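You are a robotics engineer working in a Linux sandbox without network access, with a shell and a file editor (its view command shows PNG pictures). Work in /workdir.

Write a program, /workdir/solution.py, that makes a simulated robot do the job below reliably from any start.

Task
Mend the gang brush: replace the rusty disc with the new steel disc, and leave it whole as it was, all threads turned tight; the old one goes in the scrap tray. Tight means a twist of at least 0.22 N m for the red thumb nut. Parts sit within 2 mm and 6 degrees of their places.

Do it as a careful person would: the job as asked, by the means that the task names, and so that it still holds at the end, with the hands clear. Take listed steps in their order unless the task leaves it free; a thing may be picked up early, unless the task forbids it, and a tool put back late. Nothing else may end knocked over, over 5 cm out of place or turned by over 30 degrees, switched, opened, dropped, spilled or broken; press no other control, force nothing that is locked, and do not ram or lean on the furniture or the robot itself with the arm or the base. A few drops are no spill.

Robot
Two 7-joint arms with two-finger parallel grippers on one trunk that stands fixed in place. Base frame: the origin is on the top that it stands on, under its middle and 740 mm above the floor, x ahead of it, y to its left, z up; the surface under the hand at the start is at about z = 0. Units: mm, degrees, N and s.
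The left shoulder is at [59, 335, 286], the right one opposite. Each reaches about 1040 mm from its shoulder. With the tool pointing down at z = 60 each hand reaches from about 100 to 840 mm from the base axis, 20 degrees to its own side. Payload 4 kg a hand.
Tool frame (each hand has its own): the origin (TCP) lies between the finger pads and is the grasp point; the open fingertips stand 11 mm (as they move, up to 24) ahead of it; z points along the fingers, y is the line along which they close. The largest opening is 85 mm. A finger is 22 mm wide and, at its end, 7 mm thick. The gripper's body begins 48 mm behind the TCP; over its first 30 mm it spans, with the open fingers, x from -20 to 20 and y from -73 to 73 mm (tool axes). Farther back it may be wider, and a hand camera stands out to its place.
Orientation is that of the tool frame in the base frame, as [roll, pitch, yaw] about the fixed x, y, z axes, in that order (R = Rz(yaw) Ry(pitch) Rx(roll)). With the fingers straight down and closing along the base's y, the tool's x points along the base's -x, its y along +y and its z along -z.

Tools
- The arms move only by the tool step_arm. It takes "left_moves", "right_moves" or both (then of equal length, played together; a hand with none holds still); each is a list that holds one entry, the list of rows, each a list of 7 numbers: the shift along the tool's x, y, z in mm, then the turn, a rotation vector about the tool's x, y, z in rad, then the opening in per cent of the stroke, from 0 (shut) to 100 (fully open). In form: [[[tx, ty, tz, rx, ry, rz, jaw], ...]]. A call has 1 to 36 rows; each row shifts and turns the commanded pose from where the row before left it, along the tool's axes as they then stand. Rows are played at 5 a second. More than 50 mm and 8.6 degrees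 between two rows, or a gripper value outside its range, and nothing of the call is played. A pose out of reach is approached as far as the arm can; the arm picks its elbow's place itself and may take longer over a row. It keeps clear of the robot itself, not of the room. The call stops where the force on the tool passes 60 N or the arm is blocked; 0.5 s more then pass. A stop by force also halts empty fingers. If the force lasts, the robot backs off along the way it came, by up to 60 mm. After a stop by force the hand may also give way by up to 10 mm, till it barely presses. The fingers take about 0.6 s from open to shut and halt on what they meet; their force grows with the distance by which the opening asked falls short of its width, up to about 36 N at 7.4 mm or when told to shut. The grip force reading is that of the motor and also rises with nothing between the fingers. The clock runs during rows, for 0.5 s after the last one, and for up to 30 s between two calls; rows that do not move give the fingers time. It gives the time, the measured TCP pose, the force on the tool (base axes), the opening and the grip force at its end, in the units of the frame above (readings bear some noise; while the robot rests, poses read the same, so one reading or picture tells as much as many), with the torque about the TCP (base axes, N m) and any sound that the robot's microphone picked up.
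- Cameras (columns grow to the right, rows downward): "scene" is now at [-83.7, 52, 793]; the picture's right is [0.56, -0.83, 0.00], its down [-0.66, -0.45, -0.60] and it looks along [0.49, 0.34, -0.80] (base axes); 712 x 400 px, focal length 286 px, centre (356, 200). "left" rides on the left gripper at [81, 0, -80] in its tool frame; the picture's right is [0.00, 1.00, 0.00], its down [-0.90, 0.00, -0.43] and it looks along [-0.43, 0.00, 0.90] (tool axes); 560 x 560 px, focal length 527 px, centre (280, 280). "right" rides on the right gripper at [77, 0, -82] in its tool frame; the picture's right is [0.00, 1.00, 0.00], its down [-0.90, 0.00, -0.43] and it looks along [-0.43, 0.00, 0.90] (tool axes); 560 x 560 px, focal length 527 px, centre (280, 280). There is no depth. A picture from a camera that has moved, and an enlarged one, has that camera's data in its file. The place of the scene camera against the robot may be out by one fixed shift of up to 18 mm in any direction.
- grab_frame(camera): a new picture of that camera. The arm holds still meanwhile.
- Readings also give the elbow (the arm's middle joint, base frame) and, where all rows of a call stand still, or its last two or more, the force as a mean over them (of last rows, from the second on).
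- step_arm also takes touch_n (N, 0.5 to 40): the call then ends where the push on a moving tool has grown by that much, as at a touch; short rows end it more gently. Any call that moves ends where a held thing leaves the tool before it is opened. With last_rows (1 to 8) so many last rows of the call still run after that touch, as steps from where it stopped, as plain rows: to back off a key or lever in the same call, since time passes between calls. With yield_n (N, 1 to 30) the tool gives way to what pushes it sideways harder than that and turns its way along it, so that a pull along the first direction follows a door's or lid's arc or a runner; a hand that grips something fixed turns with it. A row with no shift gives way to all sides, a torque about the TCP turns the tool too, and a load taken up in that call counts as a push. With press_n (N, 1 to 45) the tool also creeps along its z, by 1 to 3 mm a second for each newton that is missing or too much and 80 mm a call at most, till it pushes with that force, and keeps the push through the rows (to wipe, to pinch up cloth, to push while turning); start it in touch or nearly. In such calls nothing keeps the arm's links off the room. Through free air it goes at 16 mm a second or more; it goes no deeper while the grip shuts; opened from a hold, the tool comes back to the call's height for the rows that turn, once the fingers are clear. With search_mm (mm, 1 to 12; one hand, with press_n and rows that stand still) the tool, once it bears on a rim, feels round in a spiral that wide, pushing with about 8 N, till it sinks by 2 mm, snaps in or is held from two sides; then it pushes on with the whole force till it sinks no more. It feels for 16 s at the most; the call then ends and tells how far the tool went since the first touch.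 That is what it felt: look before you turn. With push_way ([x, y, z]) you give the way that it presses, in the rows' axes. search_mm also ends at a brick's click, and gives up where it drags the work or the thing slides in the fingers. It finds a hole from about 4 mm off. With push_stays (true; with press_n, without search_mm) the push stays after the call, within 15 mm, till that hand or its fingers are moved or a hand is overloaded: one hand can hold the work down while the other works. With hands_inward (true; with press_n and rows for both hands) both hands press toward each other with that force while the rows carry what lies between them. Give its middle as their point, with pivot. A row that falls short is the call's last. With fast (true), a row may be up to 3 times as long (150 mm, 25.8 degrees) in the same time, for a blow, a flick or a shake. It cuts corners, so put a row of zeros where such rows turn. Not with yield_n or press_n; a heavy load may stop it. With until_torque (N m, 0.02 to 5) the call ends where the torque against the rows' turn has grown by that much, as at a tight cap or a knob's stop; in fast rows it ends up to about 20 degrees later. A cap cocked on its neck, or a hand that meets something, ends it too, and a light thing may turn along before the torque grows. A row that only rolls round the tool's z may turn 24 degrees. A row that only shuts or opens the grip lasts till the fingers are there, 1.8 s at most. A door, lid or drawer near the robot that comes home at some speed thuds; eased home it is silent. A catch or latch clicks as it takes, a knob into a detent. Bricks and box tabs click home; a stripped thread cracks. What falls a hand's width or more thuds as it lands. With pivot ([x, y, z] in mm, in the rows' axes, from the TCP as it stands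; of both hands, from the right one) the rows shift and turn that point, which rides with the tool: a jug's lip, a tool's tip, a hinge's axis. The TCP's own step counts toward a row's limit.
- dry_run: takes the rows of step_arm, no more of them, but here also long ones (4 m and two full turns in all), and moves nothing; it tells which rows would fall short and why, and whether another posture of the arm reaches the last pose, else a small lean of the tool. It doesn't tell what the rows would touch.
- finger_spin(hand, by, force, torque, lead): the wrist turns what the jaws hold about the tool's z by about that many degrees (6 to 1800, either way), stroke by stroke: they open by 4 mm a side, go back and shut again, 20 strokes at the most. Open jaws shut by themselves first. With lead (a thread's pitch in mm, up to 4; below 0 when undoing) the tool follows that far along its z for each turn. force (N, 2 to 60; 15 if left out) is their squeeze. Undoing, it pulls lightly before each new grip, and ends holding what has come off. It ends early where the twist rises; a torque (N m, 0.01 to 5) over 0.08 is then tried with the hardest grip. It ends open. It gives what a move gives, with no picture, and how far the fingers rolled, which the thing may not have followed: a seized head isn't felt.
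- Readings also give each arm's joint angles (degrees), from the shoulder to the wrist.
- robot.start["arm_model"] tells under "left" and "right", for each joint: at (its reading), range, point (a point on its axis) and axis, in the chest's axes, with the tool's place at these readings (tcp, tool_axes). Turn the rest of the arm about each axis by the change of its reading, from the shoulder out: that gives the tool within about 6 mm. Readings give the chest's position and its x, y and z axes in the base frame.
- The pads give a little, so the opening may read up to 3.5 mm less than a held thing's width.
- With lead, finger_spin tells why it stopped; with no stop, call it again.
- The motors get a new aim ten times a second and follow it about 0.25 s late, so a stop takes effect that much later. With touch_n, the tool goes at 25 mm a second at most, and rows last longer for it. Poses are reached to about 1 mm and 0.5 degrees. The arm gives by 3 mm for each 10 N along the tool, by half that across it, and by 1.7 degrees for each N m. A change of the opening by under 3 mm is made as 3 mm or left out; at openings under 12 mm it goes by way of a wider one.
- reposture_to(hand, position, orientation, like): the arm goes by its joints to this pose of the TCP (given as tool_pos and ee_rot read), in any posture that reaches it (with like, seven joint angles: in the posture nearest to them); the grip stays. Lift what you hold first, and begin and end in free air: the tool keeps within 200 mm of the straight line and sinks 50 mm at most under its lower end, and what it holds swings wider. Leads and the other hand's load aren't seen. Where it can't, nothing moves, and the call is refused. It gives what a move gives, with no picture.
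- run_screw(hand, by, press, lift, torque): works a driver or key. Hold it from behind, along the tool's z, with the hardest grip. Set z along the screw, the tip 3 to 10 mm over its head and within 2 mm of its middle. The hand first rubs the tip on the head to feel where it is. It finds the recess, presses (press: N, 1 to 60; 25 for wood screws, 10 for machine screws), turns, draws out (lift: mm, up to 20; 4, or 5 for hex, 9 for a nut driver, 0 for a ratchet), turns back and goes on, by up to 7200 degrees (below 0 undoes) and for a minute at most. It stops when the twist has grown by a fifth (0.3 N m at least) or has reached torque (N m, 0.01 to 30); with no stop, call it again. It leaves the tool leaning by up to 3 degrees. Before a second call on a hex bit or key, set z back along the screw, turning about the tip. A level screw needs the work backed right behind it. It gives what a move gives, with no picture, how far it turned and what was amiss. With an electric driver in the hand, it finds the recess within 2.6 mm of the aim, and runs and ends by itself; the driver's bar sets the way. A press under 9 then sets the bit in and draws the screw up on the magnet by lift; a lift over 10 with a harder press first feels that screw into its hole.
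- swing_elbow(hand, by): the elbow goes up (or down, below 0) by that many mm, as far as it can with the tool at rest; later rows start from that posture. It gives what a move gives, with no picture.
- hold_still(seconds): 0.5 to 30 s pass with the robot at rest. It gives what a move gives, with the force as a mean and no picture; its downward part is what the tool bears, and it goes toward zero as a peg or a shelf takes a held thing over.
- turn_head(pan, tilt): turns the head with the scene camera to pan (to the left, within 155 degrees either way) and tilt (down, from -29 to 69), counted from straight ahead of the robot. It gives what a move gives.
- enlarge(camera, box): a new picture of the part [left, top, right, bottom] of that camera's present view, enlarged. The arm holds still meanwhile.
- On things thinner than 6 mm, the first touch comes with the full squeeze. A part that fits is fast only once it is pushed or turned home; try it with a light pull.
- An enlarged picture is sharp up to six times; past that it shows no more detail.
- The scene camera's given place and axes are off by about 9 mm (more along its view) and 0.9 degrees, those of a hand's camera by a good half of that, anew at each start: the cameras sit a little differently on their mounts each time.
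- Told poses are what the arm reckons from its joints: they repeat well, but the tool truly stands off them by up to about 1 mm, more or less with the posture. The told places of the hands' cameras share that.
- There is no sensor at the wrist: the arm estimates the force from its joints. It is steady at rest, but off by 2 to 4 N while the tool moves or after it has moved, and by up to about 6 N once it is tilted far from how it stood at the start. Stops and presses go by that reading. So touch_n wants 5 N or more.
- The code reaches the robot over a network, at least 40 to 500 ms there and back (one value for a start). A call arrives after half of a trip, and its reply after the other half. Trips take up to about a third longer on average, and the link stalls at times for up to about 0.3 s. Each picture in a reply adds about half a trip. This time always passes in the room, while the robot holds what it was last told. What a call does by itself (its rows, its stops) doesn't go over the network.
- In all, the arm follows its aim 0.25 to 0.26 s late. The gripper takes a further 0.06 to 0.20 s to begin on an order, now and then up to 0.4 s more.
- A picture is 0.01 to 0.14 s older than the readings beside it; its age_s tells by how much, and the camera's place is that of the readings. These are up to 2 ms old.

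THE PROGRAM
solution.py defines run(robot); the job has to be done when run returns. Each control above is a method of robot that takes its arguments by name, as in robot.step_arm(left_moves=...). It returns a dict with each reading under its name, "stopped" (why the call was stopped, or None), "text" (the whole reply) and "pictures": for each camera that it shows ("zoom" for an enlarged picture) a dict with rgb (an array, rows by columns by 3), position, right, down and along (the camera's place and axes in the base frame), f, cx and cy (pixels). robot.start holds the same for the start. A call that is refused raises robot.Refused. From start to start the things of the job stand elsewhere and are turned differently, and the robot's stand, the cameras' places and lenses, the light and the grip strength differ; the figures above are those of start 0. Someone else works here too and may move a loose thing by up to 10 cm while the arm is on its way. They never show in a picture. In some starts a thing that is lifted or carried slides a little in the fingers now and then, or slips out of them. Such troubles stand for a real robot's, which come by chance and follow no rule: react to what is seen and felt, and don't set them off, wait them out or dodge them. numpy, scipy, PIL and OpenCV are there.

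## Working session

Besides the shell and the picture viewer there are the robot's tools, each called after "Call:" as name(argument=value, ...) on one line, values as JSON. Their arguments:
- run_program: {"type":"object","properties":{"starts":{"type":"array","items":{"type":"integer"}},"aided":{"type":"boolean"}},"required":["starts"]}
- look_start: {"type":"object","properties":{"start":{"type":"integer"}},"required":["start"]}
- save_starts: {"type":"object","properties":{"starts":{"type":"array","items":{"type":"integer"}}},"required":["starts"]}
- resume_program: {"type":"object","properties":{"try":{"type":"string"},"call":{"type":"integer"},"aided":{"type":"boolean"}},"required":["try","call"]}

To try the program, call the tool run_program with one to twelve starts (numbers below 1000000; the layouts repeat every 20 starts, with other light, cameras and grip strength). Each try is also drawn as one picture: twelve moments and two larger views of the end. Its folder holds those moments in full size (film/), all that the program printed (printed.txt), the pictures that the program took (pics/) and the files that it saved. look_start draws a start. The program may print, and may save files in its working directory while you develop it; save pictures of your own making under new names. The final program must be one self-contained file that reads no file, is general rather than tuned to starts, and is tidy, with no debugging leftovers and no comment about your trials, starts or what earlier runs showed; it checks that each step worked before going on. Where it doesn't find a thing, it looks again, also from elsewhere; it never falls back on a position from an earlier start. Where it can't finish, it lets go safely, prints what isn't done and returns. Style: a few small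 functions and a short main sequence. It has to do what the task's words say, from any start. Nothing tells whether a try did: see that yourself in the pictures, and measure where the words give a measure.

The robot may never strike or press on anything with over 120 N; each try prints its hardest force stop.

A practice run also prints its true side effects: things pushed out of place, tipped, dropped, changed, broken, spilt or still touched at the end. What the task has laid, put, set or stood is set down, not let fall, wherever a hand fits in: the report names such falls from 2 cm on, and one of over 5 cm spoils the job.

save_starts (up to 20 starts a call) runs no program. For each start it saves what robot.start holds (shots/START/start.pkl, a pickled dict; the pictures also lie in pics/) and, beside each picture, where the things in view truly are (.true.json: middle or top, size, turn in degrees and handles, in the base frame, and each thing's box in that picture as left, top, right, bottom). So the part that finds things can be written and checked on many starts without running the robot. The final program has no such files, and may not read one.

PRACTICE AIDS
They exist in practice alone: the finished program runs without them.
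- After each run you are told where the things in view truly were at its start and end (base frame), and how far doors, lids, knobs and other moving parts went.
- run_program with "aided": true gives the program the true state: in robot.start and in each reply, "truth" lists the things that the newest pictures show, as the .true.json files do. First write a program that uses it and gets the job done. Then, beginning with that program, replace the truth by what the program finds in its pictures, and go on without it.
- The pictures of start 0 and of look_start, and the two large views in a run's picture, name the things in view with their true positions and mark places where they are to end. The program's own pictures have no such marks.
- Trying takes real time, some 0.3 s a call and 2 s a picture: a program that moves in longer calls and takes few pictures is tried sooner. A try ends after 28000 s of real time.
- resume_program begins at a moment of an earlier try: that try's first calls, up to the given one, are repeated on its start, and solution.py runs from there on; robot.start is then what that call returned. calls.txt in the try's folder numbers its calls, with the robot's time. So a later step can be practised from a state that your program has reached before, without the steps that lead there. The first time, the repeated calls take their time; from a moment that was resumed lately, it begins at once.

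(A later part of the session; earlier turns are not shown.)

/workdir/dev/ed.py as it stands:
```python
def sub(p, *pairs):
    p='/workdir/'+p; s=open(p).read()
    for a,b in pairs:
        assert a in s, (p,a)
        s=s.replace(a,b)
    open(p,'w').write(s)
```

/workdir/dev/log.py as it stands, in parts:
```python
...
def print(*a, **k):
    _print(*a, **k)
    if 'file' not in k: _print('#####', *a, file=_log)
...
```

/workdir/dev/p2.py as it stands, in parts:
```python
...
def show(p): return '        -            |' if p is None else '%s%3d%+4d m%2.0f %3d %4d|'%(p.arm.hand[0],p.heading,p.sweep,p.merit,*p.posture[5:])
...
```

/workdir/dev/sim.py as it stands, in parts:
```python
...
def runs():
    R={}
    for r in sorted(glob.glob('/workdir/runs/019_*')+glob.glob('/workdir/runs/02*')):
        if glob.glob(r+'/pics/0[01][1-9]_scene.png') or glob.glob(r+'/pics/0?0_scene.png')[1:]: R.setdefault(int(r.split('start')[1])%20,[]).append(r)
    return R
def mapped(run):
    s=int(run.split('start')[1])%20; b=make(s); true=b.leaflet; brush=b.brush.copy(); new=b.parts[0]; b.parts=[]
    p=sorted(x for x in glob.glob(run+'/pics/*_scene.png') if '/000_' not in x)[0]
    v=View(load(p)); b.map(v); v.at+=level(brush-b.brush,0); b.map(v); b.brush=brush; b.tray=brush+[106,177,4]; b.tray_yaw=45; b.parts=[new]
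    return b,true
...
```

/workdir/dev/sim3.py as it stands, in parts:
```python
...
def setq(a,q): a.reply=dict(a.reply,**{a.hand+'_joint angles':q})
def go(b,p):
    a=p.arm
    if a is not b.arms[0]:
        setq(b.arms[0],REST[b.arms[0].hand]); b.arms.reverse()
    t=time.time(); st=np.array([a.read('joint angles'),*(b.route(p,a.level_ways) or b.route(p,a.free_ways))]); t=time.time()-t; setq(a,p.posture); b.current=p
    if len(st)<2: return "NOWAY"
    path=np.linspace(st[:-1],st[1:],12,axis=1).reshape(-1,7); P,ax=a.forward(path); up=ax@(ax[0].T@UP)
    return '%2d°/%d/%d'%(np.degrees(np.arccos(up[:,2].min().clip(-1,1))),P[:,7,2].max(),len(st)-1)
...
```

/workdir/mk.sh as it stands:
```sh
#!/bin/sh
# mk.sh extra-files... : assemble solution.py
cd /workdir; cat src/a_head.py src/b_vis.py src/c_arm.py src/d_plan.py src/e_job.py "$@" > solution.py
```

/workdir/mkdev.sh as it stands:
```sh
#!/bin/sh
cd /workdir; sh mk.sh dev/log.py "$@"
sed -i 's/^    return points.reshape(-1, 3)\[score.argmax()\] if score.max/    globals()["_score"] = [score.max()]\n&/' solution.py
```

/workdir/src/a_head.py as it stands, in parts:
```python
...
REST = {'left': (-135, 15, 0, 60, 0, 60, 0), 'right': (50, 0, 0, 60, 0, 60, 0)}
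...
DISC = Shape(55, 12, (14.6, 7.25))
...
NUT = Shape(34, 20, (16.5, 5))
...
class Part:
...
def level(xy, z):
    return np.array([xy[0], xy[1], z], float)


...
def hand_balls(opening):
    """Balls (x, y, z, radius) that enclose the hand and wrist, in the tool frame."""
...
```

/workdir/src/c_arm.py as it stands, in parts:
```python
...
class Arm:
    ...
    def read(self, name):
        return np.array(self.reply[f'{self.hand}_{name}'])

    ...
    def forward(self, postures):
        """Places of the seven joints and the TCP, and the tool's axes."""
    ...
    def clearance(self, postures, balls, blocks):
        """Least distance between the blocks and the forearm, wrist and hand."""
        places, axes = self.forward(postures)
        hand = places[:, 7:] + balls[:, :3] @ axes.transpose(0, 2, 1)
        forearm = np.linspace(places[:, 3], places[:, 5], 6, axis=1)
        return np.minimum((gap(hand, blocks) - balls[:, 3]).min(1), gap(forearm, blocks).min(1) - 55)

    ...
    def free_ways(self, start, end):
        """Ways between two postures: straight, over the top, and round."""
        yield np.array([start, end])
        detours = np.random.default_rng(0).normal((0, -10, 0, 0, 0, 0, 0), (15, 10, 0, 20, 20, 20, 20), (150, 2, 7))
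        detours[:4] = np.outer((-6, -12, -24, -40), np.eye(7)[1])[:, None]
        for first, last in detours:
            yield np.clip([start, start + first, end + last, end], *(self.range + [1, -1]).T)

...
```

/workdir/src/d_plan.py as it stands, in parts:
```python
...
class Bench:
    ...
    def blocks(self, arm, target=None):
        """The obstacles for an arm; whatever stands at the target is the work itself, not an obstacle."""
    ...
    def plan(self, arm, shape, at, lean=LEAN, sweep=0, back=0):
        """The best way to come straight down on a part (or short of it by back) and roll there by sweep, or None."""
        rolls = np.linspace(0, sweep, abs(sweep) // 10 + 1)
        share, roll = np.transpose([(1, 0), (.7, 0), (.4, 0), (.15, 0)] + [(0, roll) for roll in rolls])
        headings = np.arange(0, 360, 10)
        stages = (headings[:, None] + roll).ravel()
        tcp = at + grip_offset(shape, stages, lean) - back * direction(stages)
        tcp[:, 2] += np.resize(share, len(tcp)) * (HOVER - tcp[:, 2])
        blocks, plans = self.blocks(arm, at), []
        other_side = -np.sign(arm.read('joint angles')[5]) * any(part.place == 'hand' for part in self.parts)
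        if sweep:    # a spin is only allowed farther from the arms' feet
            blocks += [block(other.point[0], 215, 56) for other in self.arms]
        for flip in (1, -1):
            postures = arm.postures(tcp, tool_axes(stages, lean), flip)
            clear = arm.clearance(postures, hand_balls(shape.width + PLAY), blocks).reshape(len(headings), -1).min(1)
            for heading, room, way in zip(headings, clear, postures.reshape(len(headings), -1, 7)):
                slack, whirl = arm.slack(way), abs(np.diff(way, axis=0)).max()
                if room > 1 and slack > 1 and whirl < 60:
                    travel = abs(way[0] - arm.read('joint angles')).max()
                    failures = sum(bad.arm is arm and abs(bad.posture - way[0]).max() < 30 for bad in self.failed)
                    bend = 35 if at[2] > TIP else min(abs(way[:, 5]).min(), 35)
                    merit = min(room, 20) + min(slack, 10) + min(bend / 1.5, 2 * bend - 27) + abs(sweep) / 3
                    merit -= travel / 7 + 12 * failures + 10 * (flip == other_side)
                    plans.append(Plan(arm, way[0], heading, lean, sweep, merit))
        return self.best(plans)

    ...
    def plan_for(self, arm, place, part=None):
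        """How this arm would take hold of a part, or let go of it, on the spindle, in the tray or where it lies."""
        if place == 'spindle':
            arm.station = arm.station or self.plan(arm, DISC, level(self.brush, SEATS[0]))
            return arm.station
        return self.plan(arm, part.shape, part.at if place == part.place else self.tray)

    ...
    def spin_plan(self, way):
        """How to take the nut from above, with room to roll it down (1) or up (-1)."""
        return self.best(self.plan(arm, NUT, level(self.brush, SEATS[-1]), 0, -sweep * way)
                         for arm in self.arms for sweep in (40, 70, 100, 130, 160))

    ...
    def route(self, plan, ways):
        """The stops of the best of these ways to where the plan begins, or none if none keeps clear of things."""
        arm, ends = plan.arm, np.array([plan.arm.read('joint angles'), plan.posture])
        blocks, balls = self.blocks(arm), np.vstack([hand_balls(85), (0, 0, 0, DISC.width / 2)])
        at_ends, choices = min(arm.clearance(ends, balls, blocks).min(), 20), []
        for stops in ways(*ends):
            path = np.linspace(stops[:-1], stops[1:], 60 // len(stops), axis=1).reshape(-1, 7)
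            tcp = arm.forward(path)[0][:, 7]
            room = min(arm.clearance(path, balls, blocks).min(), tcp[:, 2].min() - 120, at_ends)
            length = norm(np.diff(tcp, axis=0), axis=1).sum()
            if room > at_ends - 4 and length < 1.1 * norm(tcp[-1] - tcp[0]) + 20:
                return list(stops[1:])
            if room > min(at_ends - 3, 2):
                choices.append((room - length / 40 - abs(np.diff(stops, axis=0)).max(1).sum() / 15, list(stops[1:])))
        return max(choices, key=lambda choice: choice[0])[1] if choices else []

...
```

```bash
cd /workdir/dev && python3 - <<'EOF'
from ed import sub
sub('src/d_plan.py',(""" + 10 * (flip == other_side)""",""),
("""        other_side = -np.sign(arm.read('joint angles')[5]) * any(part.place == 'hand' for part in self.parts)
""",""))
EOF
sh ../mk.sh; cat > p7.py <<'EOF'
from sim3 import *
s=int(sys.argv[1]); run=runs()[s][-1]; b,_=mapped(run); new=b.parts[0]
for a in b.arms: setq(a,REST[a.hand])
for a in b.arms:
    for sw in (40,70,100,130,160): print(show(b.plan(a,NUT,level(b.brush,112),0,sw)),end='')
    print()
p=b.spin_plan(-1); go(b,p); arm=p.arm; print(p.posture)
part=Part('x',NUT,'grey',112,'hand',level(b.brush,112)); b.parts.append(part)
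print([ (show(b.plan_for(a,'spindle')),a.station and a.station.posture) for a in b.arms])
for w,spot in b.spots[:200:3]:
    pl=b.plan(arm,NUT,spot,0)
    print(spot[:2],'%.0f'%w,show(pl),*[show(b.plan(a,NUT,spot)) for a in b.arms], pl and pl.posture)
EOF
python3 p7.py 0; cat ../runs/027_start100/printed.txt
```

```text
        -            |        -            |        -            |        -            |        -            |
l240 +40 m41  46  127|l  0 +70 m51  46    7|l  0+100 m61  46    7|l  0+130 m71  46    7|l  0+160 m81  46    7|
[ -7.08  -4.38   0.00 137.75   0.00  46.63   7.08]
[('l270  +0 m31 -66  -21|', array([-49.65,  18.76,   0.00, 129.44, 153.08, -66.87, -21.78])), ('r 50  +0 m34  27  -72|', array([ 83.18,  41.17,   0.00,  84.99,  49.47,  27.58, -72.63]))]
[ 170  250] -1         -            | l 70  +0 m24 -67   14| r 60  +0 m11  18 -100| None
[ 150  230] -3         -            | l 80  +0 m25 -71   11| r200  +0 m28 109  131| None
[ 150  250] -4         -            | l 80  +0 m28 -69   11| r190  +0 m22 102  125| None
[ 150  210] -6         -            | l 80  +0 m17 -72   11| r200  +0 m22 105  134| None
[ 170  210] -8         -            | l 70  +0 m14 -70   15| r 70  +0 m-4  -9   56| None
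[ 110  210] -9         -            | l190  +0 m22 -67  -14| r200  +0 m34 100  133| None
[ 150  190] -10         -            | l200  +0 m12 -67  -18| r200  +0 m17 102  136| None
[ 110  170] -11         -            | l200  +0 m18 -64  -20| r220  +0 m30 109  147| None
[ 130  170] -12         -            | l200  +0 m12 -65  -20| r210  +0 m19 104  143| None
[  90  230] -14         -            | l180  +0 m21 -67  -11| r180  +0 m35  83  123| None
[  70  170] -15         -            | l 10  +0 m27 -66   18| r120  +0 m35 -29  -60| None
[ 110  150] -15         -            | l200  +0 m13 -63  -22| r220  +0 m24 105  149| None
[  50  170] -16         -            | l 10  +0 m29 -67   17| r180  +0 m35  75  128| None
[ 130  150] -17         -            | l210  +0 m 8 -62  -23| r210  +0 m15 101  145| None
[  10  210] -18         -            | l 10  +0 m29 -70   11| r140  +0 m37  41  113| None
[  50  230] -19         -            | l 30  +0 m26 -69    9| r130  +0 m36  36  109| None
[  10  190] -19         -            | l 10  +0 m30 -70   13| r140  +0 m37  40  115| None
[-10 210] -20         -            | l120  +0 m30 -70  -12| r140  +0 m37  39  112| None
[  70  130] -21         -            | l350  +0 m24 -61   24| r200  +0 m33  87  139| None
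[ 110  110] -22         -            |         -            | r240  +0 m15 107  164| None
[-10 170] -22         -            | l140  +0 m31 -68  -18| r140  +0 m37 -38  -61| None
[  50  130] -23         -            | l350  +0 m27 -63   24| r190  +0 m34  79  135| None
[-30 190] -24         -            | l130  +0 m31 -68  -17| r150  +0 m37  45  116| None
[  30  130] -25         -            | l350  +0 m29 -64   23| r190  +0 m34  78  134| None
[ 110   90] -26 l190  +0 m-5  46   91|         -            | r250  +0 m 4 106  171| [ 78.25   2.35   0.00 131.24  -0.00  46.41  91.76]
[-50 170] -27         -            | l140  +0 m31 -66  -21| r150  +0 m37  43  117| None
[-10 130] -29         -            | l350  +0 m31 -68   22| r190  +0 m34  75  132| None
[-30 130] -30         -            | l  0  +0 m31 -72   20| r190  +0 m35  73  131| None
[-70 150] -31         -            | l150  +0 m31 -63  -26| r150  +0 m37 -41  -60| None
[190 -10] -31         -            | l 50  +0 m31 -83   29|         -            | None
[ 190   10] -32         -            | l 50  +0 m27 -81   28|         -            | None
[210 -50] -33 l280  +0 m34  53   11| l 40  +0 m32  81 -143|         -            | [  68.46   21.73    0.00  104.82    0.00   53.45   11.54]
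[190 -30] -33 l280  +0 m27  51    9| l 50  +0 m31 -85   30|         -            | [  70.15   18.81    0.00  109.44    0.00   51.75    9.85]
[-90 130] -34 l  0  +0 m-9  46 -126| l  0  +0 m30 -77   19| r170  +0 m36  54  123| [ 126.92    2.99    0.00  130.54    0.00   46.47 -126.91]
[190 -50] -35 l290  +0 m37  52   -1| l 50  +0 m31  87 -148| r310  +0 m16  77 -153| [ 71.12  20.94   0.00 106.08   0.01  52.97  -1.12]
[-50 110] -35 l120  +0 m-10  46  123| l340  +0 m30 -68   26| r210  +0 m34  83  138| [116.61   2.46   0.00 131.11  -0.01  46.42 123.40]
[250 -70] -35 l280  +0 m31  56   15| l 20  +0 m33  69 -132|         -            | [ 64.59  25.62   0.00  98.37   0.00  56.01  15.41]
[-90 150] -36         -            | l  0  +0 m30 -77   17| r160  +0 m36  47  119| None
[250 -30] -37         -            | l 50  +0 m26  83 -144|         -            | None
[270 -90] -38 l190  +0 m36  58  106| l 10  +0 m34 -62   52| r330  +0 m19 -62   36| [ 63.43  28.69   0.00  93.06  -0.01  58.25 106.57]
[210 -90] -38 l  0  +0 m41  56  -70| l310  +0 m25 -22   47| r300  +0 m27 -77   24| [ 70.35  25.98   0.00  97.75   0.01  56.27 -70.35]
[-90 110] -38 l130  +0 m-1  46  105| l350  +0 m31 -75   23| r210  +0 m31  81  135| [124.33   5.08   0.00 128.19  -0.01  46.74 105.68]
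[170 -90] -39 l  0  +0 m39  55  -75| l 40  +0 m14  87 -143| r290  +0 m30 -81   17| [ 75.33  24.63   0.00 100.03   0.01  55.34 -75.33]
[170 -70] -39 l  0  +0 m38  53  -74| l 50  +0 m14  90 -149| r290  +0 m28 -83   17| [ 74.63  22.44   0.00 103.66   0.01  53.90 -74.63]
[370 -90] -40         -            |         -            |         -            | None
[ 250 -110] -40 l220  +0 m43  59   73| l 10  +0 m34  65 -127| r310  +0 m30 -70   29| [66.65 29.82  0.00 91.06 -0.00 59.11 73.36]
[ 230 -110] -40 l  0  +0 m42  58  -68| l 20  +0 m29  73 -131| r310  +0 m32 -71   27| [ 68.88  28.94   0.00  92.62   0.01  58.44 -68.87]
[ 210 -110] -40 l210  +0 m42  57   78| l 30  +0 m26  81 -135| r300  +0 m31 -75   23| [71.18 28.15  0.00 94.01 -0.00 57.84 78.83]
[350 -90] -40         -            | l 10  +0 m17  57 -121|         -            | None
[390 -50] -41         -            |         -            |         -            | None
[ 170 -110] -41 l  0  +0 m41  56  -75| l300  +0 m15 -19   44| r290  +0 m30 -79   16| [ 75.97  26.84   0.00  96.27   0.01  56.89 -75.97]
[ 150 -110] -41 l  0  +0 m40  56  -78| l270  +0 m14 -16  -36| r280  +0 m25 -81   11| [ 78.45  26.34   0.00  97.14   0.01  56.52 -78.44]
[ 370 -110] -42         -            |         -            |         -            | None
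[350 -70] -42         -            |         -            |         -            | None
[ 250 -130] -43 l190  +0 m39  60  102| l 10  +0 m34  66 -125| r310  +0 m32 -68   29| [ 67.56  31.99   0.00  87.17  -0.00  60.84 102.45]
[ 290 -130] -43         -            | l340  +0 m37 -39   63| r330  +0 m34 -58   36| None
[ 210 -130] -43 l  0  +0 m42  59  -71| l300  +0 m18 -15   43| r300  +0 m31 -73   22| [ 71.94  30.36   0.00  90.11   0.01  59.54 -71.94]
[ 190 -130] -43 l  0  +0 m42  59  -74| l300  +0 m21 -17   46| r290  +0 m30 -77   18| [ 74.22  29.68   0.00  91.32   0.01  59.00 -74.22]
[ 170 -130] -43 l  0  +0 m41  58  -76| l270  +0 m12 -16  -43| r290  +0 m30 -77   16| [ 76.56  29.09   0.00  92.36   0.01  58.55 -76.55]
[-130   90] -44 l140  +0 m 2  47   91| l340  +0 m30  75 -151| r210  +0 m33  77  134| [128.41   9.96   0.00 122.14  -0.00  47.90  91.60]
[ 150 -130] -44 l190  +0 m41  58   91| l270  +0 m17 -15  -38| r280  +0 m26 -79   11| [78.94 28.59  0.00 93.23 -0.00 58.17 91.07]
[ 130 -130] -44 l  0  +0 m41  57  -81| l260  +0 m29 -20  -49| r270  +0 m20 -81    6| [ 81.36  28.20   0.00  93.92   0.00  57.88 -81.35]
[ 250 -150] -45 l180  +0 m27  62  111| l 10  +0 m35  68 -123| r310  +0 m32 -67   28| [ 68.41  34.23   0.00  83.08  -0.01  62.69 111.60]
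[ 290 -150] -45         -            | l330  +0 m31 -32   66| r320  +0 m32 -61   33| None
[ 310 -150] -45         -            | l330  +0 m16 -30   67| r320  +0 m18 -60   35| None
[ 330 -150] -46         -            |         -            |         -            | None
[450 -70] -46         -            |         -            |         -            | None
nut: no clear way for the left arm
nut: no clear way for the left arm
nut: reposture_to was refused: it found no way there; nothing moved
The brush is mended.
```

```bash
cd /workdir/dev && cat > p8.py <<'EOF'
from sim3 import *
s=0; run=runs()[s][-1]; b,_=mapped(run); new=b.parts[0]
for a in b.arms: setq(a,REST[a.hand])
p=b.spin_plan(-1); go(b,p); arm=p.arm
st=b.plan_for(arm,'spindle'); go(b,st)
for spot in ([250,-110,0],[210,-50,0],[190,-50,0],[170,-90,0],[230,-70,0]):
    setq(arm,st.posture); spot=np.array(spot,float)
    pl=b.plan(arm,NUT,spot); print(spot,show(pl),pl.posture, go(b,pl), go(b,st))
    setq(arm,pl.posture)
    ends=np.array([pl.posture,st.posture]); blocks, balls = b.blocks(arm), np.vstack([hand_balls(85), (0, 0, 0, DISC.width / 2)])
    print('   ends',arm.clearance(ends,balls,blocks))
    for k in (1,1.5,2,3):
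        det=np.random.default_rng(1).normal(np.array((0, -10, 0, 0, 0, 0, 0))*k, np.array((15, 10, 0, 20, 20, 20, 20))*k, (150, 2, 7))
        r=[]
        for f,l in det:
            stops=np.clip([ends[0], ends[0] + f, ends[1] + l, ends[1]], *(arm.range + [1, -1]).T)
            path = np.linspace(stops[:-1], stops[1:], 15, axis=1).reshape(-1, 7)
            r.append(min(arm.clearance(path, balls, blocks).min(),arm.forward(path)[0][:,7,2].min()-120))
        print('   ',k,np.sort(r)[::-1][:8])
EOF
python3 p8.py
```

```text
[ 250.00 -110.00    0.00] l 20  +0 m33  72 -129| [  90.54   38.99    0.00   89.54   39.13   72.51 -129.80] NOWAY NOWAY
   ends [ 29.37  11.47]
    1 [-35.04 -37.53 -39.83 -41.84 -45.18 -52.82 -53.69 -53.97]
    1.5 [  5.51  -5.94  -7.60 -24.86 -26.54 -28.75 -28.93 -31.34]
    2 [  6.51   6.28  -5.91  -8.03 -17.10 -18.40 -23.83 -26.18]
    3 [ 11.47  11.47  11.14   1.30   0.15  -5.86 -11.01 -14.21]
[210.00 -50.00   0.00] l 40  +0 m32  81 -143| [  90.98   39.24    0.00   89.01   29.36   81.77 -143.20] NOWAY NOWAY
   ends [ 26.69  11.47]
    1 [  1.64 -19.11 -35.04 -36.12 -40.90 -41.28 -43.39 -45.18]
    1.5 [ 11.47   9.37   5.51  -8.81 -13.26 -17.17 -21.74 -26.76]
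    2 [ 11.47   7.80   6.28   1.84  -0.90 -10.00 -11.32 -21.05]
    3 [ 11.47  11.47  11.47  11.47  11.47  11.47   0.68   0.01]
[190.00 -50.00   0.00] l 50  +0 m31  87 -148| [  90.35   42.02    0.00   83.20   24.23   87.86 -148.55] NOWAY NOWAY
   ends [ 19.66  11.47]
    1 [ -5.13 -13.36 -29.41 -35.04 -38.62 -39.24 -44.24 -45.18]
    1.5 [ 11.47   8.08   5.51   4.73   4.55 -12.61 -21.26 -24.76]
    2 [ 11.47  11.47  11.47   7.15   6.28   4.93 -14.37 -18.95]
    3 [ 11.47  11.47  11.47  11.47  11.47  11.47   9.64   7.15]
[170.00 -90.00   0.00] l 40  +0 m13  87 -143| [  95.04   43.92    0.00   79.22   27.03   87.84 -143.69] 35°/405/3 NOWAY
   ends [  1.98  11.47]
    1 [-18.66 -28.96 -29.03 -35.04 -35.40 -45.18 -47.58 -49.20]
    1.5 [  1.98  -5.88  -7.79  -9.66  -9.93 -16.95 -24.23 -25.64]
    2 [  1.98   1.98   1.98   1.98   1.98  -3.17  -3.57 -16.80]
    3 [ 1.98  1.98  1.98  1.98  1.98  1.98  1.98  1.65]
[230.00 -70.00   0.00] l 30  +0 m33  76 -137| [  91.08   38.22    0.00   91.12   34.44   76.77 -137.12] NOWAY NOWAY
   ends [ 26.67  11.47]
    1 [-12.00 -26.27 -35.04 -40.64 -45.18 -45.36 -45.92 -49.57]
    1.5 [ 11.47   5.51   3.13 -17.40 -19.83 -26.81 -27.59 -28.93]
    2 [ 11.47   6.28   1.84  -1.14 -15.65 -19.74 -19.83 -22.42]
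    3 [ 11.47  11.47  11.47  11.47   4.91  -0.56  -1.77 -10.43]
```

```bash
cd /workdir/dev && python3 - <<'EOF'
from ed import sub
sub('src/c_arm.py',("""        detours = np.random.default_rng(0).normal((0, -10, 0, 0, 0, 0, 0), (15, 10, 0, 20, 20, 20, 20), (150, 2, 7))
""","""        detours = np.random.default_rng(0).normal((0, -10, 0, 0, 0, 0, 0), (15, 10, 0, 20, 20, 20, 20), (300, 2, 7))
        detours *= np.linspace(.4, 2.5, 300)[:, None, None]
"""))
sub('src/d_plan.py',("""                choices.append((room - length / 40 - abs(np.diff(stops, axis=0)).max(1).sum() / 15, list(stops[1:])))
""","""                turning = abs(np.diff(stops, axis=0)).max(1).sum()
                choices.append((min(room, 12) - length / 40 - turning / 15, list(stops[1:])))
"""))
EOF
sh ../mk.sh; time python3 sim3.py
```

```text
027/100    l 0°/211/5 l 0°/180/2 l 0°/190/5 l 0°/190/5 l 0°/180/3 | l 0°/179/1 l 0°/180/1 l 0°/180/3 l 0°/190/5 l 0°/190/5 l 0°/180/2 l66°/762/3 39s  250,-110 130,230 30,190 -50,170 90,150
027/101    r 0°/180/2 r 0°/179/1 r 0°/180/2 r 0°/179/2 r 1°/179/2 | r 0°/180/2 r 0°/179/1 r 1°/179/2 r 0°/179/2 r 0°/180/2 r 0°/179/1 r 8°/209/1 26s  250,170 50,210 -30,190 50,110 150,70
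027/102    l 0°/182/1 l 0°/180/1 l 0°/180/1 l 0°/180/2 l 0°/180/1 | l 0°/180/1 l15°/180/1 l 0°/180/1 l 0°/180/2 l 0°/180/1 l 0°/180/1 l 0°/180/1 28s  450,390 410,310 310,530 350,230 490,450
027/103    l 0°/182/2 l28°/311/3 l 0°/180/2 l 0°/180/2 l52°/415/3 | l 0°/180/1 l 0°/180/1 l23°/228/3 l 0°/180/2 l 0°/180/2 l23°/227/3 l 1°/180/1 25s  530,510 230,310 310,290 610,510 230,230
027/104    r 0°/181/1 r 0°/179/1 r 0°/180/1 r 0°/180/2 r 0°/179/2 | r 0°/181/2 r 1°/184/1 r 0°/179/2 r 0°/180/2 r 0°/180/1 r 0°/179/1 r 6°/203/1 24s  270,170 50,210 290,250 -50,170 50,130
027/105    r 0°/180/1 r 0°/180/2 r 1°/182/2 r 0°/179/1 r 0°/179/1 | r 0°/181/2 r 0°/181/1 r 0°/179/1 r 0°/179/1 r 1°/182/2 r 0°/180/2 r 3°/191/1 21s  270,210 130,90 190,150 -70,150 50,110
026/26     r 0°/197/3 r 0°/179/2 r 0°/179/2 r 2°/200/3 r34°/325/1 | r 1°/179/2 REPARK     r34°/325/1 r 0°/179/2 r 0°/179/2 r 0°/179/2 r 0°/179/1 42s  50,150 -30,190 -10,110 -110,130 390,370
025/7      r 0°/180/2 r 0°/179/1 r 0°/179/2 r 0°/179/2 r 0°/179/2 | r 0°/180/2 r 0°/179/2 r 0°/179/2 r 0°/179/2 r 0°/179/2 r 0°/179/1 r 9°/214/1 24s  310,230 90,190 110,110 10,130 170,170
025/8      r 0°/180/1 r 0°/179/1 r 0°/179/1 r 0°/180/2 r 0°/179/1 | r 0°/181/2 r 0°/179/2 r 0°/179/1 r 0°/180/2 r 0°/179/1 r 0°/179/1 r 7°/206/1 21s  290,190 70,190 210,170 -30,190 150,150
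026/29     r 0°/179/3 r 0°/182/3 r 0°/199/3 r 1°/199/4 r 0°/179/2 | r 1°/179/2 r 0°/180/2 r 0°/179/2 r 0°/230/3 r 0°/199/3 r 0°/179/2 r 0°/199/3 38s  10,230 10,130 -50,190 -110,130 90,90
028/110    l 0°/187/1 l 0°/180/1 l 0°/180/2 l 0°/180/2 l 1°/180/1 | l 0°/180/2 l70°/238/3 l 1°/180/1 l 0°/180/2 l 0°/180/2 l 0°/180/1 l 0°/180/1 23s  430,370 370,310 310,250 230,210 470,430
028/111    r 0°/180/2 r 0°/180/1 r 0°/179/1 r10°/249/3 r 0°/181/2 | r 1°/219/5 r 5°/194/1 r 0°/181/2 r 9°/235/3 r 0°/179/1 r 0°/180/1 r 0°/179/1 20s  270,210 390,350 330,250 90,230 450,410
029/12     l 0°/180/1 l 0°/180/1 l 0°/181/1 l 0°/180/2 l 0°/180/2 | l 0°/180/2 l18°/213/3 l 0°/180/2 l 0°/180/2 l 0°/181/1 l 0°/180/1 l 0°/180/1 24s  370,610 550,530 310,570 350,310 310,390
028/113    l 0°/186/1 l 0°/179/2 l 0°/179/3 l 1°/179/1 l 0°/179/3 | l 1°/179/1 l 0°/179/2 l 0°/179/3 l 1°/179/1 l 0°/179/3 l 0°/179/2 l 0°/179/1 24s  410,410 170,230 130,150 470,470 90,210
026/34     r 0°/196/3 r 0°/199/3 r 1°/182/3 r 1°/199/4 r40°/357/1 | r 1°/179/2 REPARK     r40°/357/1 r 0°/199/3 r 0°/182/3 r 1°/179/3 r 0°/179/2 36s  50,130 -30,190 -50,110 -130,130 390,390
028/115    r 0°/180/1 r 0°/179/2 r 0°/179/2 r 0°/179/1 r 0°/180/2 | r 0°/180/2 r 0°/179/1 r 0°/180/2 r 0°/179/1 r 0°/179/2 r 0°/179/2 r 4°/195/1 28s  270,190 -10,230 130,130 -70,150 190,150
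026/16     l 0°/187/1 l 0°/180/1 l 1°/180/1 l 0°/180/2 l 0°/180/1 | l 0°/180/2 r 0°/180/1 r18°/256/1 l 1°/180/2 l 1°/180/1 l 0°/180/1 l 0°/180/1 21s  430,370 370,310 470,430 550,390 310,250
028/117    l 0°/187/1 l47°/531/3 l 0°/180/2 l 0°/249/4 l64°/387/3 | l 0°/180/2 l70°/245/3 l49°/500/3 l 2°/180/4 l 0°/180/2 l55°/259/3 l 1°/180/1 50s  430,410 170,170 490,450 170,70 150,250
025/18     l 0°/180/1 l 0°/180/2 l33°/373/3 l 8°/300/3 l52°/410/3 | l 0°/180/1 l13°/191/3 l48°/291/3 l42°/275/3 l41°/309/3 l 0°/180/2 l 0°/180/1 27s  310,550 270,270 190,270 290,170 210,210
026/39     r 0°/180/2 r 0°/179/2 r 1°/200/3 r59°/576/3 r 0°/199/3 | r 1°/179/2 r 0°/179/1 r 1°/179/3 r54°/407/3 r 0°/179/2 r 0°/179/2 r 0°/179/2 24s  50,110 -10,190 -70,130 190,-70 -90,190
real	4m56.786s
user	9m22.045s
sys	0m6.766s
```

```bash
cd /workdir && sh mkdev.sh
```

```text
(no output)
```

Call:
run_program(starts=[115,111,4,20,37,46], aided=true)

```text
start 115: the program ran to its end; ended at 1709 s after 750 calls; force stops 0; side effects: none; picture: runs/030_start115/film.png
truly, at the start (base frame, mm): steel disc middle [44.0, 140.0, 6.0], turned 71.0 degrees; brass disc middle [148.0, 247.0, 82.0], turned -135.0 degrees; steel disc middle [148.0, 247.0, 106.0], turned -135.0 degrees; red thumb nut middle [148.0, 247.0, 122.0], turned -135.0 degrees; rusty disc middle [148.0, 247.0, 58.0], turned -135.0 degrees; scrap top [255.0, 424.0, 4.0], turned -135.0 degrees; leaflet middle [340.0, 6.0, 133.0], turned -136.0 degrees; seal carton middle [438.0, 608.0, 10.0], turned -51.0 degrees; brass impeller middle [523.0, 523.0, 9.0], turned -135.0 degrees; scrap tray middle [255.0, 424.0, 15.0], turned -135.0 degrees
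truly, at the end (base frame, mm): steel disc middle [149.0, 248.0, 58.0], turned 41.0 degrees; brass disc middle [148.0, 248.0, 82.0], turned -135.0 degrees; steel disc middle [148.0, 248.0, 106.0], turned -135.0 degrees; red thumb nut middle [148.0, 247.0, 122.0], turned -61.0 degrees; rusty disc middle [254.0, 426.0, 10.0], turned -145.0 degrees; scrap top [255.0, 424.0, 4.0], turned -135.0 degrees
truly, parts that move: brown mailer right inner wall turns from 90 (shut) to 0 (open) degrees: 0 at the start, 0 to 0 on the way, 0 at the end; brown mailer right wall top turns from 90 (shut) to 0 (open) degrees: 0 at the start, 0 to 0 on the way, 0 at the end; brown mailer right outer wall turns from 90 (shut) to 0 (open) degrees: -0 at the start, -0 to -0 on the way, -0 at the end
The brush is mended.

start 111: the program ran to its end; ended at 1630 s after 768 calls; force stops 0; side effects: none; picture: runs/030_start111/film.png
truly, at the start (base frame, mm): steel disc middle [117.0, 142.0, 6.0], turned 110.0 degrees; brass disc middle [219.0, 318.0, 82.0], turned -135.0 degrees; steel disc middle [219.0, 318.0, 106.0], turned -135.0 degrees; red thumb nut middle [219.0, 318.0, 122.0], turned -135.0 degrees; rusty disc middle [219.0, 318.0, 58.0], turned -135.0 degrees; scrap top [325.0, 495.0, 4.0], turned -135.0 degrees; leaflet middle [448.0, 150.0, 133.0], turned -134.0 degrees; scrap tray middle [325.0, 495.0, 15.0], turned -135.0 degrees; seal carton middle [509.0, 679.0, 10.0], turned -51.0 degrees; brass impeller middle [594.0, 594.0, 9.0], turned -135.0 degrees
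truly, at the end (base frame, mm): steel disc middle [219.0, 318.0, 58.0], turned 80.0 degrees; brass disc middle [219.0, 318.0, 82.0], turned -135.0 degrees; steel disc middle [219.0, 318.0, 106.0], turned -135.0 degrees; red thumb nut middle [301.0, 161.0, 17.0], turned 11.0 degrees; rusty disc middle [327.0, 496.0, 10.0], turned 165.0 degrees; scrap top [325.0, 495.0, 4.0], turned -135.0 degrees
truly, parts that move: brown mailer right inner wall turns from 90 (shut) to 0 (open) degrees: 0 at the start, 0 to 0 on the way, 0 at the end; brown mailer right wall top turns from 90 (shut) to 0 (open) degrees: 0 at the start, 0 to 0 on the way, 0 at the end; brown mailer right outer wall turns from 90 (shut) to 0 (open) degrees: -0 at the start, -0 to -0 on the way, -0 at the end; brown mailer right back ear turns from 90 (shut) to 0 (open) degrees: 0 at the start, 0 to 0 on the way, 0 at the end; brown mailer right front ear turns from 90 (shut) to 0 (open) degrees: -0 at the start, -0 to -0 on the way, -0 at the end; brown mailer right lid wing turns from 90 (shut) to 0 (open) degrees: 0 at the start, 0 to 0 on the way, 0 at the end
spacer: it did not come down on its place
nut: the fingers do not hold it
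Not done: the nut is nowhere to be seen. nut: lost; new disc: spindle; steel disc: spindle; spacer: spindle; brass disc: spindle; spacer: spindle; rusty disc: tray;

start 4: the program ran to its end; ended at 1494 s after 695 calls; force stops 0; side effects: none; picture: runs/030_start4/film.png
truly, at the start (base frame, mm): steel disc middle [147.0, 184.0, 6.0], turned 48.0 degrees; brass disc middle [184.0, 283.0, 82.0], turned -135.0 degrees; steel disc middle [184.0, 283.0, 106.0], turned -135.0 degrees; red thumb nut middle [184.0, 283.0, 122.0], turned -135.0 degrees; rusty disc middle [184.0, 283.0, 58.0], turned -135.0 degrees; scrap top [290.0, 460.0, 4.0], turned -135.0 degrees; leaflet middle [448.0, 94.0, 133.0], turned -116.0 degrees; seal carton middle [474.0, 643.0, 10.0], turned -51.0 degrees; brass impeller middle [559.0, 559.0, 9.0], turned -135.0 degrees; scrap tray middle [290.0, 460.0, 15.0], turned -135.0 degrees; brown mailer right inner wall middle [578.0, 703.0, 2.0], turned to 0.0 degrees (shut 90.0, open 0.0); brown mailer right wall top middle [603.0, 727.0, 2.0], turned to 0.0 degrees (shut 90.0, open 0.0)
truly, at the end (base frame, mm): steel disc middle [184.0, 283.0, 58.0], turned 1.0 degrees; brass disc middle [184.0, 283.0, 82.0], turned -135.0 degrees; steel disc middle [184.0, 283.0, 106.0], turned -136.0 degrees; red thumb nut middle [184.0, 283.0, 122.0], turned -66.0 degrees; rusty disc middle [288.0, 460.0, 10.0], turned -145.0 degrees; scrap top [290.0, 460.0, 4.0], turned -135.0 degrees
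truly, parts that move: brown mailer right inner wall turns from 90 (shut) to 0 (open) degrees: 0 at the start, 0 to 0 on the way, 0 at the end; brown mailer right wall top turns from 90 (shut) to 0 (open) degrees: 0 at the start, 0 to 0 on the way, 0 at the end
new disc: it is not where it was
nut: reposture_to was refused: it found no way there; nothing moved
The brush is mended.

start 20: the program ran to its end; ended at 1661 s after 761 calls; force stops 0; side effects: none; picture: runs/030_start20/film.png
truly, at the start (base frame, mm): steel disc middle [185.0, 386.0, 6.0], turned -80.0 degrees; brass disc middle [255.0, 354.0, 82.0], turned -135.0 degrees; steel disc middle [255.0, 354.0, 106.0], turned -135.0 degrees; red thumb nut middle [255.0, 354.0, 122.0], turned -135.0 degrees; rusty disc middle [255.0, 354.0, 58.0], turned -135.0 degrees; scrap top [361.0, 530.0, 4.0], turned -135.0 degrees; leaflet middle [366.0, 200.0, 133.0], turned -126.0 degrees; scrap tray middle [361.0, 530.0, 15.0], turned -135.0 degrees; brass impeller middle [629.0, 629.0, 9.0], turned -135.0 degrees; seal carton middle [544.0, 714.0, 10.0], turned -51.0 degrees
truly, at the end (base frame, mm): steel disc middle [254.0, 354.0, 58.0], turned -81.0 degrees; brass disc middle [255.0, 353.0, 82.0], turned -135.0 degrees; steel disc middle [255.0, 353.0, 106.0], turned -140.0 degrees; red thumb nut middle [255.0, 354.0, 122.0], turned -33.0 degrees; rusty disc middle [362.0, 528.0, 10.0], turned -99.0 degrees; scrap top [361.0, 530.0, 4.0], turned -135.0 degrees
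truly, parts that move: brown mailer right inner wall turns from 90 (shut) to 0 (open) degrees: 0 at the start, 0 to 0 on the way, 0 at the end; brown mailer right outer wall turns from 90 (shut) to 0 (open) degrees: -0 at the start, -0 to -0 on the way, -0 at the end
nut: the fingers do not hold it
nut: reposture_to was refused: it found no way there; nothing moved
The brush is mended.

start 37: the program ran to its end; ended at 1386 s after 659 calls; force stops 0; side effects: none; picture: runs/030_start37/film.png
truly, at the start (base frame, mm): steel disc middle [177.0, 409.0, 6.0], turned -135.0 degrees; brass disc middle [255.0, 354.0, 82.0], turned -135.0 degrees; steel disc middle [255.0, 354.0, 106.0], turned -135.0 degrees; red thumb nut middle [255.0, 354.0, 122.0], turned -135.0 degrees; rusty disc middle [255.0, 354.0, 58.0], turned -135.0 degrees; scrap top [361.0, 530.0, 4.0], turned -135.0 degrees; leaflet middle [471.0, 233.0, 133.0], turned -153.0 degrees; scrap tray middle [361.0, 530.0, 15.0], turned -135.0 degrees
truly, at the end (base frame, mm): steel disc middle [255.0, 354.0, 58.0], turned -136.0 degrees; brass disc middle [255.0, 353.0, 82.0], turned -136.0 degrees; steel disc middle [255.0, 353.0, 106.0], turned -137.0 degrees; red thumb nut middle [255.0, 354.0, 122.0], turned -94.0 degrees; rusty disc middle [363.0, 531.0, 10.0], turned -95.0 degrees; scrap top [361.0, 530.0, 4.0], turned -135.0 degrees
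truly, parts that move: brown mailer right inner wall turns from 90 (shut) to 0 (open) degrees: 0 at the start, 0 to 0 on the way, 0 at the end; brown mailer right back ear turns from 90 (shut) to 0 (open) degrees: 0 at the start, 0 to 0 on the way, 0 at the end; brown mailer right outer wall turns from 90 (shut) to 0 (open) degrees: -0 at the start, -0 to -0 on the way, -0 at the end; brown mailer right lid wing turns from 90 (shut) to 0 (open) degrees: 0 at the start, 0 to 0 on the way, 0 at the end
The brush is mended.

start 46: the program ran to its end; ended at 1912 s after 894 calls; force stops 0; side effects: none; picture: runs/030_start46/film.png
truly, at the start (base frame, mm): steel disc middle [102.0, 227.0, 6.0], turned -14.0 degrees; brass disc middle [184.0, 283.0, 82.0], turned -135.0 degrees; steel disc middle [184.0, 283.0, 106.0], turned -135.0 degrees; red thumb nut middle [184.0, 283.0, 122.0], turned -135.0 degrees; rusty disc middle [184.0, 283.0, 58.0], turned -135.0 degrees; scrap top [290.0, 460.0, 4.0], turned -135.0 degrees; leaflet middle [385.0, 161.0, 133.0], turned -152.0 degrees; scrap tray middle [290.0, 460.0, 15.0], turned -135.0 degrees; seal carton middle [474.0, 643.0, 10.0], turned -51.0 degrees; brass impeller middle [559.0, 559.0, 9.0], turned -135.0 degrees; brown mailer right inner wall middle [578.0, 703.0, 2.0], turned to 0.0 degrees (shut 90.0, open 0.0); brown mailer right wall top middle [603.0, 727.0, 2.0], turned to 0.0 degrees (shut 90.0, open 0.0)
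truly, at the end (base frame, mm): steel disc middle [184.0, 283.0, 58.0], turned 34.0 degrees; brass disc middle [184.0, 283.0, 82.0], turned -26.0 degrees; steel disc middle [184.0, 283.0, 106.0], turned -36.0 degrees; red thumb nut middle [184.0, 283.0, 122.0], turned -8.0 degrees; rusty disc middle [288.0, 463.0, 10.0], turned 174.0 degrees; scrap top [290.0, 460.0, 4.0], turned -135.0 degrees
truly, parts that move: brown mailer right inner wall turns from 90 (shut) to 0 (open) degrees: 0 at the start, 0 to 0 on the way, 0 at the end; brown mailer right wall top turns from 90 (shut) to 0 (open) degrees: 0 at the start, 0 to 0 on the way, 0 at the end; brown mailer right outer wall turns from 90 (shut) to 0 (open) degrees: -0 at the start, -0 to -0 on the way, -0 at the end; brown mailer right back ear turns from 90 (shut) to 0 (open) degrees: 0 at the start, 0 to 0 on the way, 0 at the end; brown mailer right lid wing turns from 90 (shut) to 0 (open) degrees: 0 at the start, 0 to 0 on the way, 0 at the end; brown mailer right front ear turns from 90 (shut) to 0 (open) degrees: -0 at the start, -0 to -0 on the way, -0 at the end
new disc: the fingers do not hold it
new disc: no clear way for the right arm
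new disc: no clear way for the right arm
new disc: no clear way for the right arm
new disc: no clear way for the right arm
new disc: reposture_to was refused: it found no way there; nothing moved
new disc: reposture_to was refused: it found no way there; nothing moved
spacer: reposture_to was refused: it found no way there; nothing moved
The brush is mended.
```

```bash
cd /workdir && grep -n '!!' runs/030_*/log.txt | cut -c1-260 | head -20; grep -n -B8 -A14 '#####' runs/030_start111/log.txt | cut -c1-230 | head -90
```

```text
runs/030_start111/log.txt:299:277 638.8 (650) step r unstack>park>set_down [ 37.7 134.6  67.9] F [ 1.4  0.9 -0.1] o 0.0 q [ 73  57  -4  76 -25  79 146] STOP stopped in row 3 (right hand): the held thing left the tool !!heard: thud
293-271 624.6 (630) step r unstack>take [227.8 314.8 137. ] F [0.3 1.8 0. ] o 35.9 q [ 58  64  -3  44 -37  83 109]
294-272 627.0 (632) step r unstack>take [228.1 314.8  91.8] F [0.4 1.1 0.5] o 35.9 q [ 57  67  -4  45 -36  79 112]
295-273 628.2 (633) step r unstack>take>grip [228.2 314.9  91.8] F [0.5 1.1 0.5] o 24.2 q [ 57  67  -4  45 -36  79 112]
296-274 630.0 (636) step r unstack>take>lift>rise [228.4 314.9 180.8] F [ 0.8  1.5 -2.5] o 24.2 q [ 57  62  -4  40 -35  87 106]
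297-275 636.0 (647) repo r unstack>park>set_down>travel [131.1 224.9 180.4] F [0.6 0.9 0. ] o 24.2 q [ 63  54  -4  57 -31  91 125]
298-276 637.6 (648) repo r unstack>park>set_down>travel [ 36.3 134.9 180.5] F [1.6 1.7 0.5] o 24.2 q [ 73  48  -4  72 -25  90 140]
299-277 638.8 (650) step r unstack>park>set_down [ 37.7 134.6  67.9] F [ 1.4  0.9 -0.1] o 0.0 q [ 73  57  -4  76 -25  79 146] STOP stopped in row 3 (right hand): the held thing left the tool !!heard: thud
300-278 642.3 (652) step r unstack>park>set_down>lower [ 37.  134.   24.9] F [ 1.2 -0.3  2. ] o 0.0 q [ 72  61  -5  76 -24  75 147] STOP stopped in row 15 (right hand): touch
301:##### spacer: it did not come down on its place
302-279 643.5 (653) step r unstack>regroup>grip [ 37.  134.   24.8] F [ 0.7 -0.1  0.7] o 35.9 q [ 72  61  -5  76 -24  75 147]
303-280 645.1 (654) step r unstack>regroup>rise [ 37.1 134.3 181.7] F [ 1.   0.9 -1. ] o 35.9 q [ 72  47  -5  72 -24  90 140]
304-281 646.3 (655) step r unstack>find_again>grip [ 37.3 134.2 180.1] F [ 1.   0.8 -0.7] o 66.7 q [ 72  48  -5  72 -24  90 140]
305-282 648.0 (656) repo r unstack>find_again>look_at>travel [129.1 226.9 179.6] F [-0.8  0.3 -1. ] o 66.7 q [ 64  54  -3  57 -32  90 126]
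306-283 649.8 (657) repo r unstack>find_again>look_at>travel [223.5 316.9 179.6] F [ 0.1  0.5 -1.2] o 66.7 q [ 58  62  -1  41 -39  87 107]
307-284 pic right unstack>find_again>look_at
308-      find 24 grey [218.7 318.4  76. ] 3 -> None -0.00
309-285 651.8 (659) repo r unstack>find_again>search>look_at>travel [177.5 233.6 180. ] F [ 1.1  0.6 -0.1] o 66.7 q [ 58  54  -4  58 -33  87 121]
310-286 653.3 (661) repo r unstack>find_again>search>look_at>travel [133.7 149.2 180.2] F [ 0.9  1.5 -0.4] o 66.7 q [ 60  47  -4  73 -28  86 135]
311-287 pic right unstack>find_again>search>look_at ('black sp', 3, 120, 6, 180)
312-      find 24 grey [ 30. 130.  12.] 170 -> [-24.7  -9.4] 0.75
313-288 656.2 (664) repo r unstack>find_again>search>look_at>travel [  9.4 123.5 180.8] F [ 1.4  1.8 -0.3] o 66.7 q [ 73  42  -4  83 -30  81 135]
314-289 pic right unstack>find_again>search>look_at
315-      find 24 grey [  5.3 120.6  12. ] 10 -> [-0.4  0.4] 0.90
--
494-      find 34 red [191.8 188.6  20. ] 130 -> [0.4 1.7] 0.92
495-437 870.5 (894) step r take [200.1 191.8  76.6] F [1.4 1.9 1. ] o 46.0 q [ 58  64  -3  56 -27  88 138]
496-438 pic right take
497-      find 34 red [192.2 190.2  20. ] 15 -> [-0.8 -0.5] 0.92
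498-439 871.7 (895) step r take [199.6 190.5  75.9] F [1.4 2.4 0.6] o 46.0 q [ 58  64  -3  57 -27  88 138]
499-440 874.3 (897) step r take [200.2 190.8  31.3] F [1.3 1.5 0.9] o 46.0 q [ 57  68  -3  57 -26  84 140]
500-441 875.5 (898) step r take>grip [200.2 190.9  31.2] F [1.4 1.2 1. ] o 33.5 q [ 57  68  -3  57 -26  84 140]
501-442 877.3 (900) step r take>lift>rise [200.1 190.9 125.2] F [ 1.2  1.1 -0.2] o 0.0 q [ 57  60  -3  55 -26  92 136] STOP stopped in row 7 (right hand): the held thing left the tool
502:##### nut: the fingers do not hold it
503-443 878.5 (901) step r regroup>grip [200.1 190.8 125.1] F [ 0.8  1.4 -0.9] o 45.6 q [ 57  60  -4  55 -26  92 136]
504-444 879.6 (902) step r regroup>rise [200.1 190.2 180.5] F [ 0.8  1.1 -1.3] o 45.6 q [ 57  56  -4  52 -26  98 132]
505-445 880.6 (903) step r find_again>grip [200.  190.3 180.5] F [ 1.   1.2 -1.3] o 66.7 q [ 57  56  -4  52 -26  98 132]
506-446 882.1 (904) repo r find_again>look_at>travel [210.7 254.4 179.8] F [ 1.   0.3 -0.4] o 66.7 q [ 58  60  -2  46 -33  94 119]
507-447 883.8 (906) repo r find_again>look_at>travel [223.4 317.5 180.5] F [ 0.2  1.9 -0.9] o 66.7 q [ 58  62  -2  41 -38  87 106]
508-448 pic right find_again>look_at ('red thum', 301, 161, 17, 90)
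509-      find 34 red [218.7 318.4 141. ] 3 -> None -0.00
510-449 887.6 (910) repo r find_again>search>look_at>travel [166.6 169.4 236.2] F [ 1.4  1.2 -0.7] o 66.7 q [ 61  59  -3  42 -28 116  92]
511-450 891.4 (913) repo r find_again>search>look_at>travel [ 98.  238.3 253.3] F [ 0.9  1.8 -0.6] o 66.7 q [ 64  31  -2  90 -48  58  76]
512-451 895.0 (915) repo r find_again>search>look_at>travel [211.8  41.5 216. ] F [1.3 2.6 1.4] o 66.7 q [ 69   2   1 140 -66  -1  58]
513-452 896.9 (916) repo r find_again>search>look_at>travel [155.2  98.8 180.2] F [2.  1.2 0.2] o 66.7 q [ 89  15  -2 137 -72 -21  46]
514-453 pic right find_again>search>look_at
515-      find 34 red [210. 190.  20.] 170 -> None 0.17
516-454 902.4 (924) repo r find_again>search>look_at>travel [148.9 137.1 153. ] F [1.6 1.  0.2] o 66.7 q [ 71  21   0 125 -67  14  86]
--
887-756 pic left find_again>search>look_at
888-      find 34 red [-210.  130.   20.] 170 -> None -0.00
889-757 reposture_to REFUSED it found no way there; nothing moved [139.7 184.3 347.8] [ 174.    -0.8    0.3  144.    30.7  101.5 -171.1]
890-758 1606.7 (1734) repo l find_again>search>look_at>travel [-59.2 182.4 284.1] F [-1.4 -1.8  3. ] o 85.0 q [ 165   21   -2  113   22   98 -167]
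891-759 reposture_to REFUSED it found no way there; nothing moved [139.7 184.3 347.8] [ 174.    -0.8    0.3  144.    30.7  101.5 -171.1]
892-760 reposture_to REFUSED it found no way there; nothing moved [ 40.8 189.5 322.2] [ 169.3   10.1   -0.6  128.3   26.5   99.6 -169.2]
893-761 1608.1 (1736) repo l find_again>search>look_at>travel [ -9.4 186.9 304.3] F [-0.6 -2.7  1.7] o 85.0 q [ 166   16   -3  120   25   99 -169]
894-762 reposture_to REFUSED it found no way there; nothing moved [ 40.8 189.5 322.2] [ 169.3   10.1   -0.6  128.3   26.5   99.6 -169.2]
895:##### Not done: the nut is nowhere to be seen. nut: lost; new disc: spindle; steel disc: spindle; spacer: spindle; brass disc: spindle; spacer: spindle; rusty disc: tray;
896-763 1611.8 (1741) repo l withdraw>rest>travel [159.3 101.9 501.5] F [ 0.4 -3.1  0.9] o 85.0 q [ 139   -4    1  117   58  116 -173]
897-764 1615.5 (1744) repo l withdraw>rest>travel [266.1 281.1 399.9] F [ 1.2 -2.1  0.5] o 85.0 q [  85   -6    7  117   39  104 -119]
898-765 1619.1 (1748) repo l withdraw>rest>travel [216.2 395.5 327. ] F [ 0.3 -1.   2.4] o 85.0 q [ 15  -8   0 117  20  91 -62]
899-766 1622.7 (1752) repo l withdraw>rest>travel [190.9 468.5 302. ] F [-0.3 -0.6  0.9] o 85.0 q [-45 -11   1 118   1  79  -7]
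900-767 1626.3 (1755) repo l withdraw>rest>travel [ 70.  605.1 327.8] F [ 0.3 -0.7  0.6] o 85.0 q [-103  -14    4  118  -18   66   47]
901-768 1629.7 (1758) repo l withdraw>rest>travel [-385.7  777.3  553.8] F [-1.2  1.  -0.7] o 85.0 q [-132   15    4   60   -2   60    2]
```

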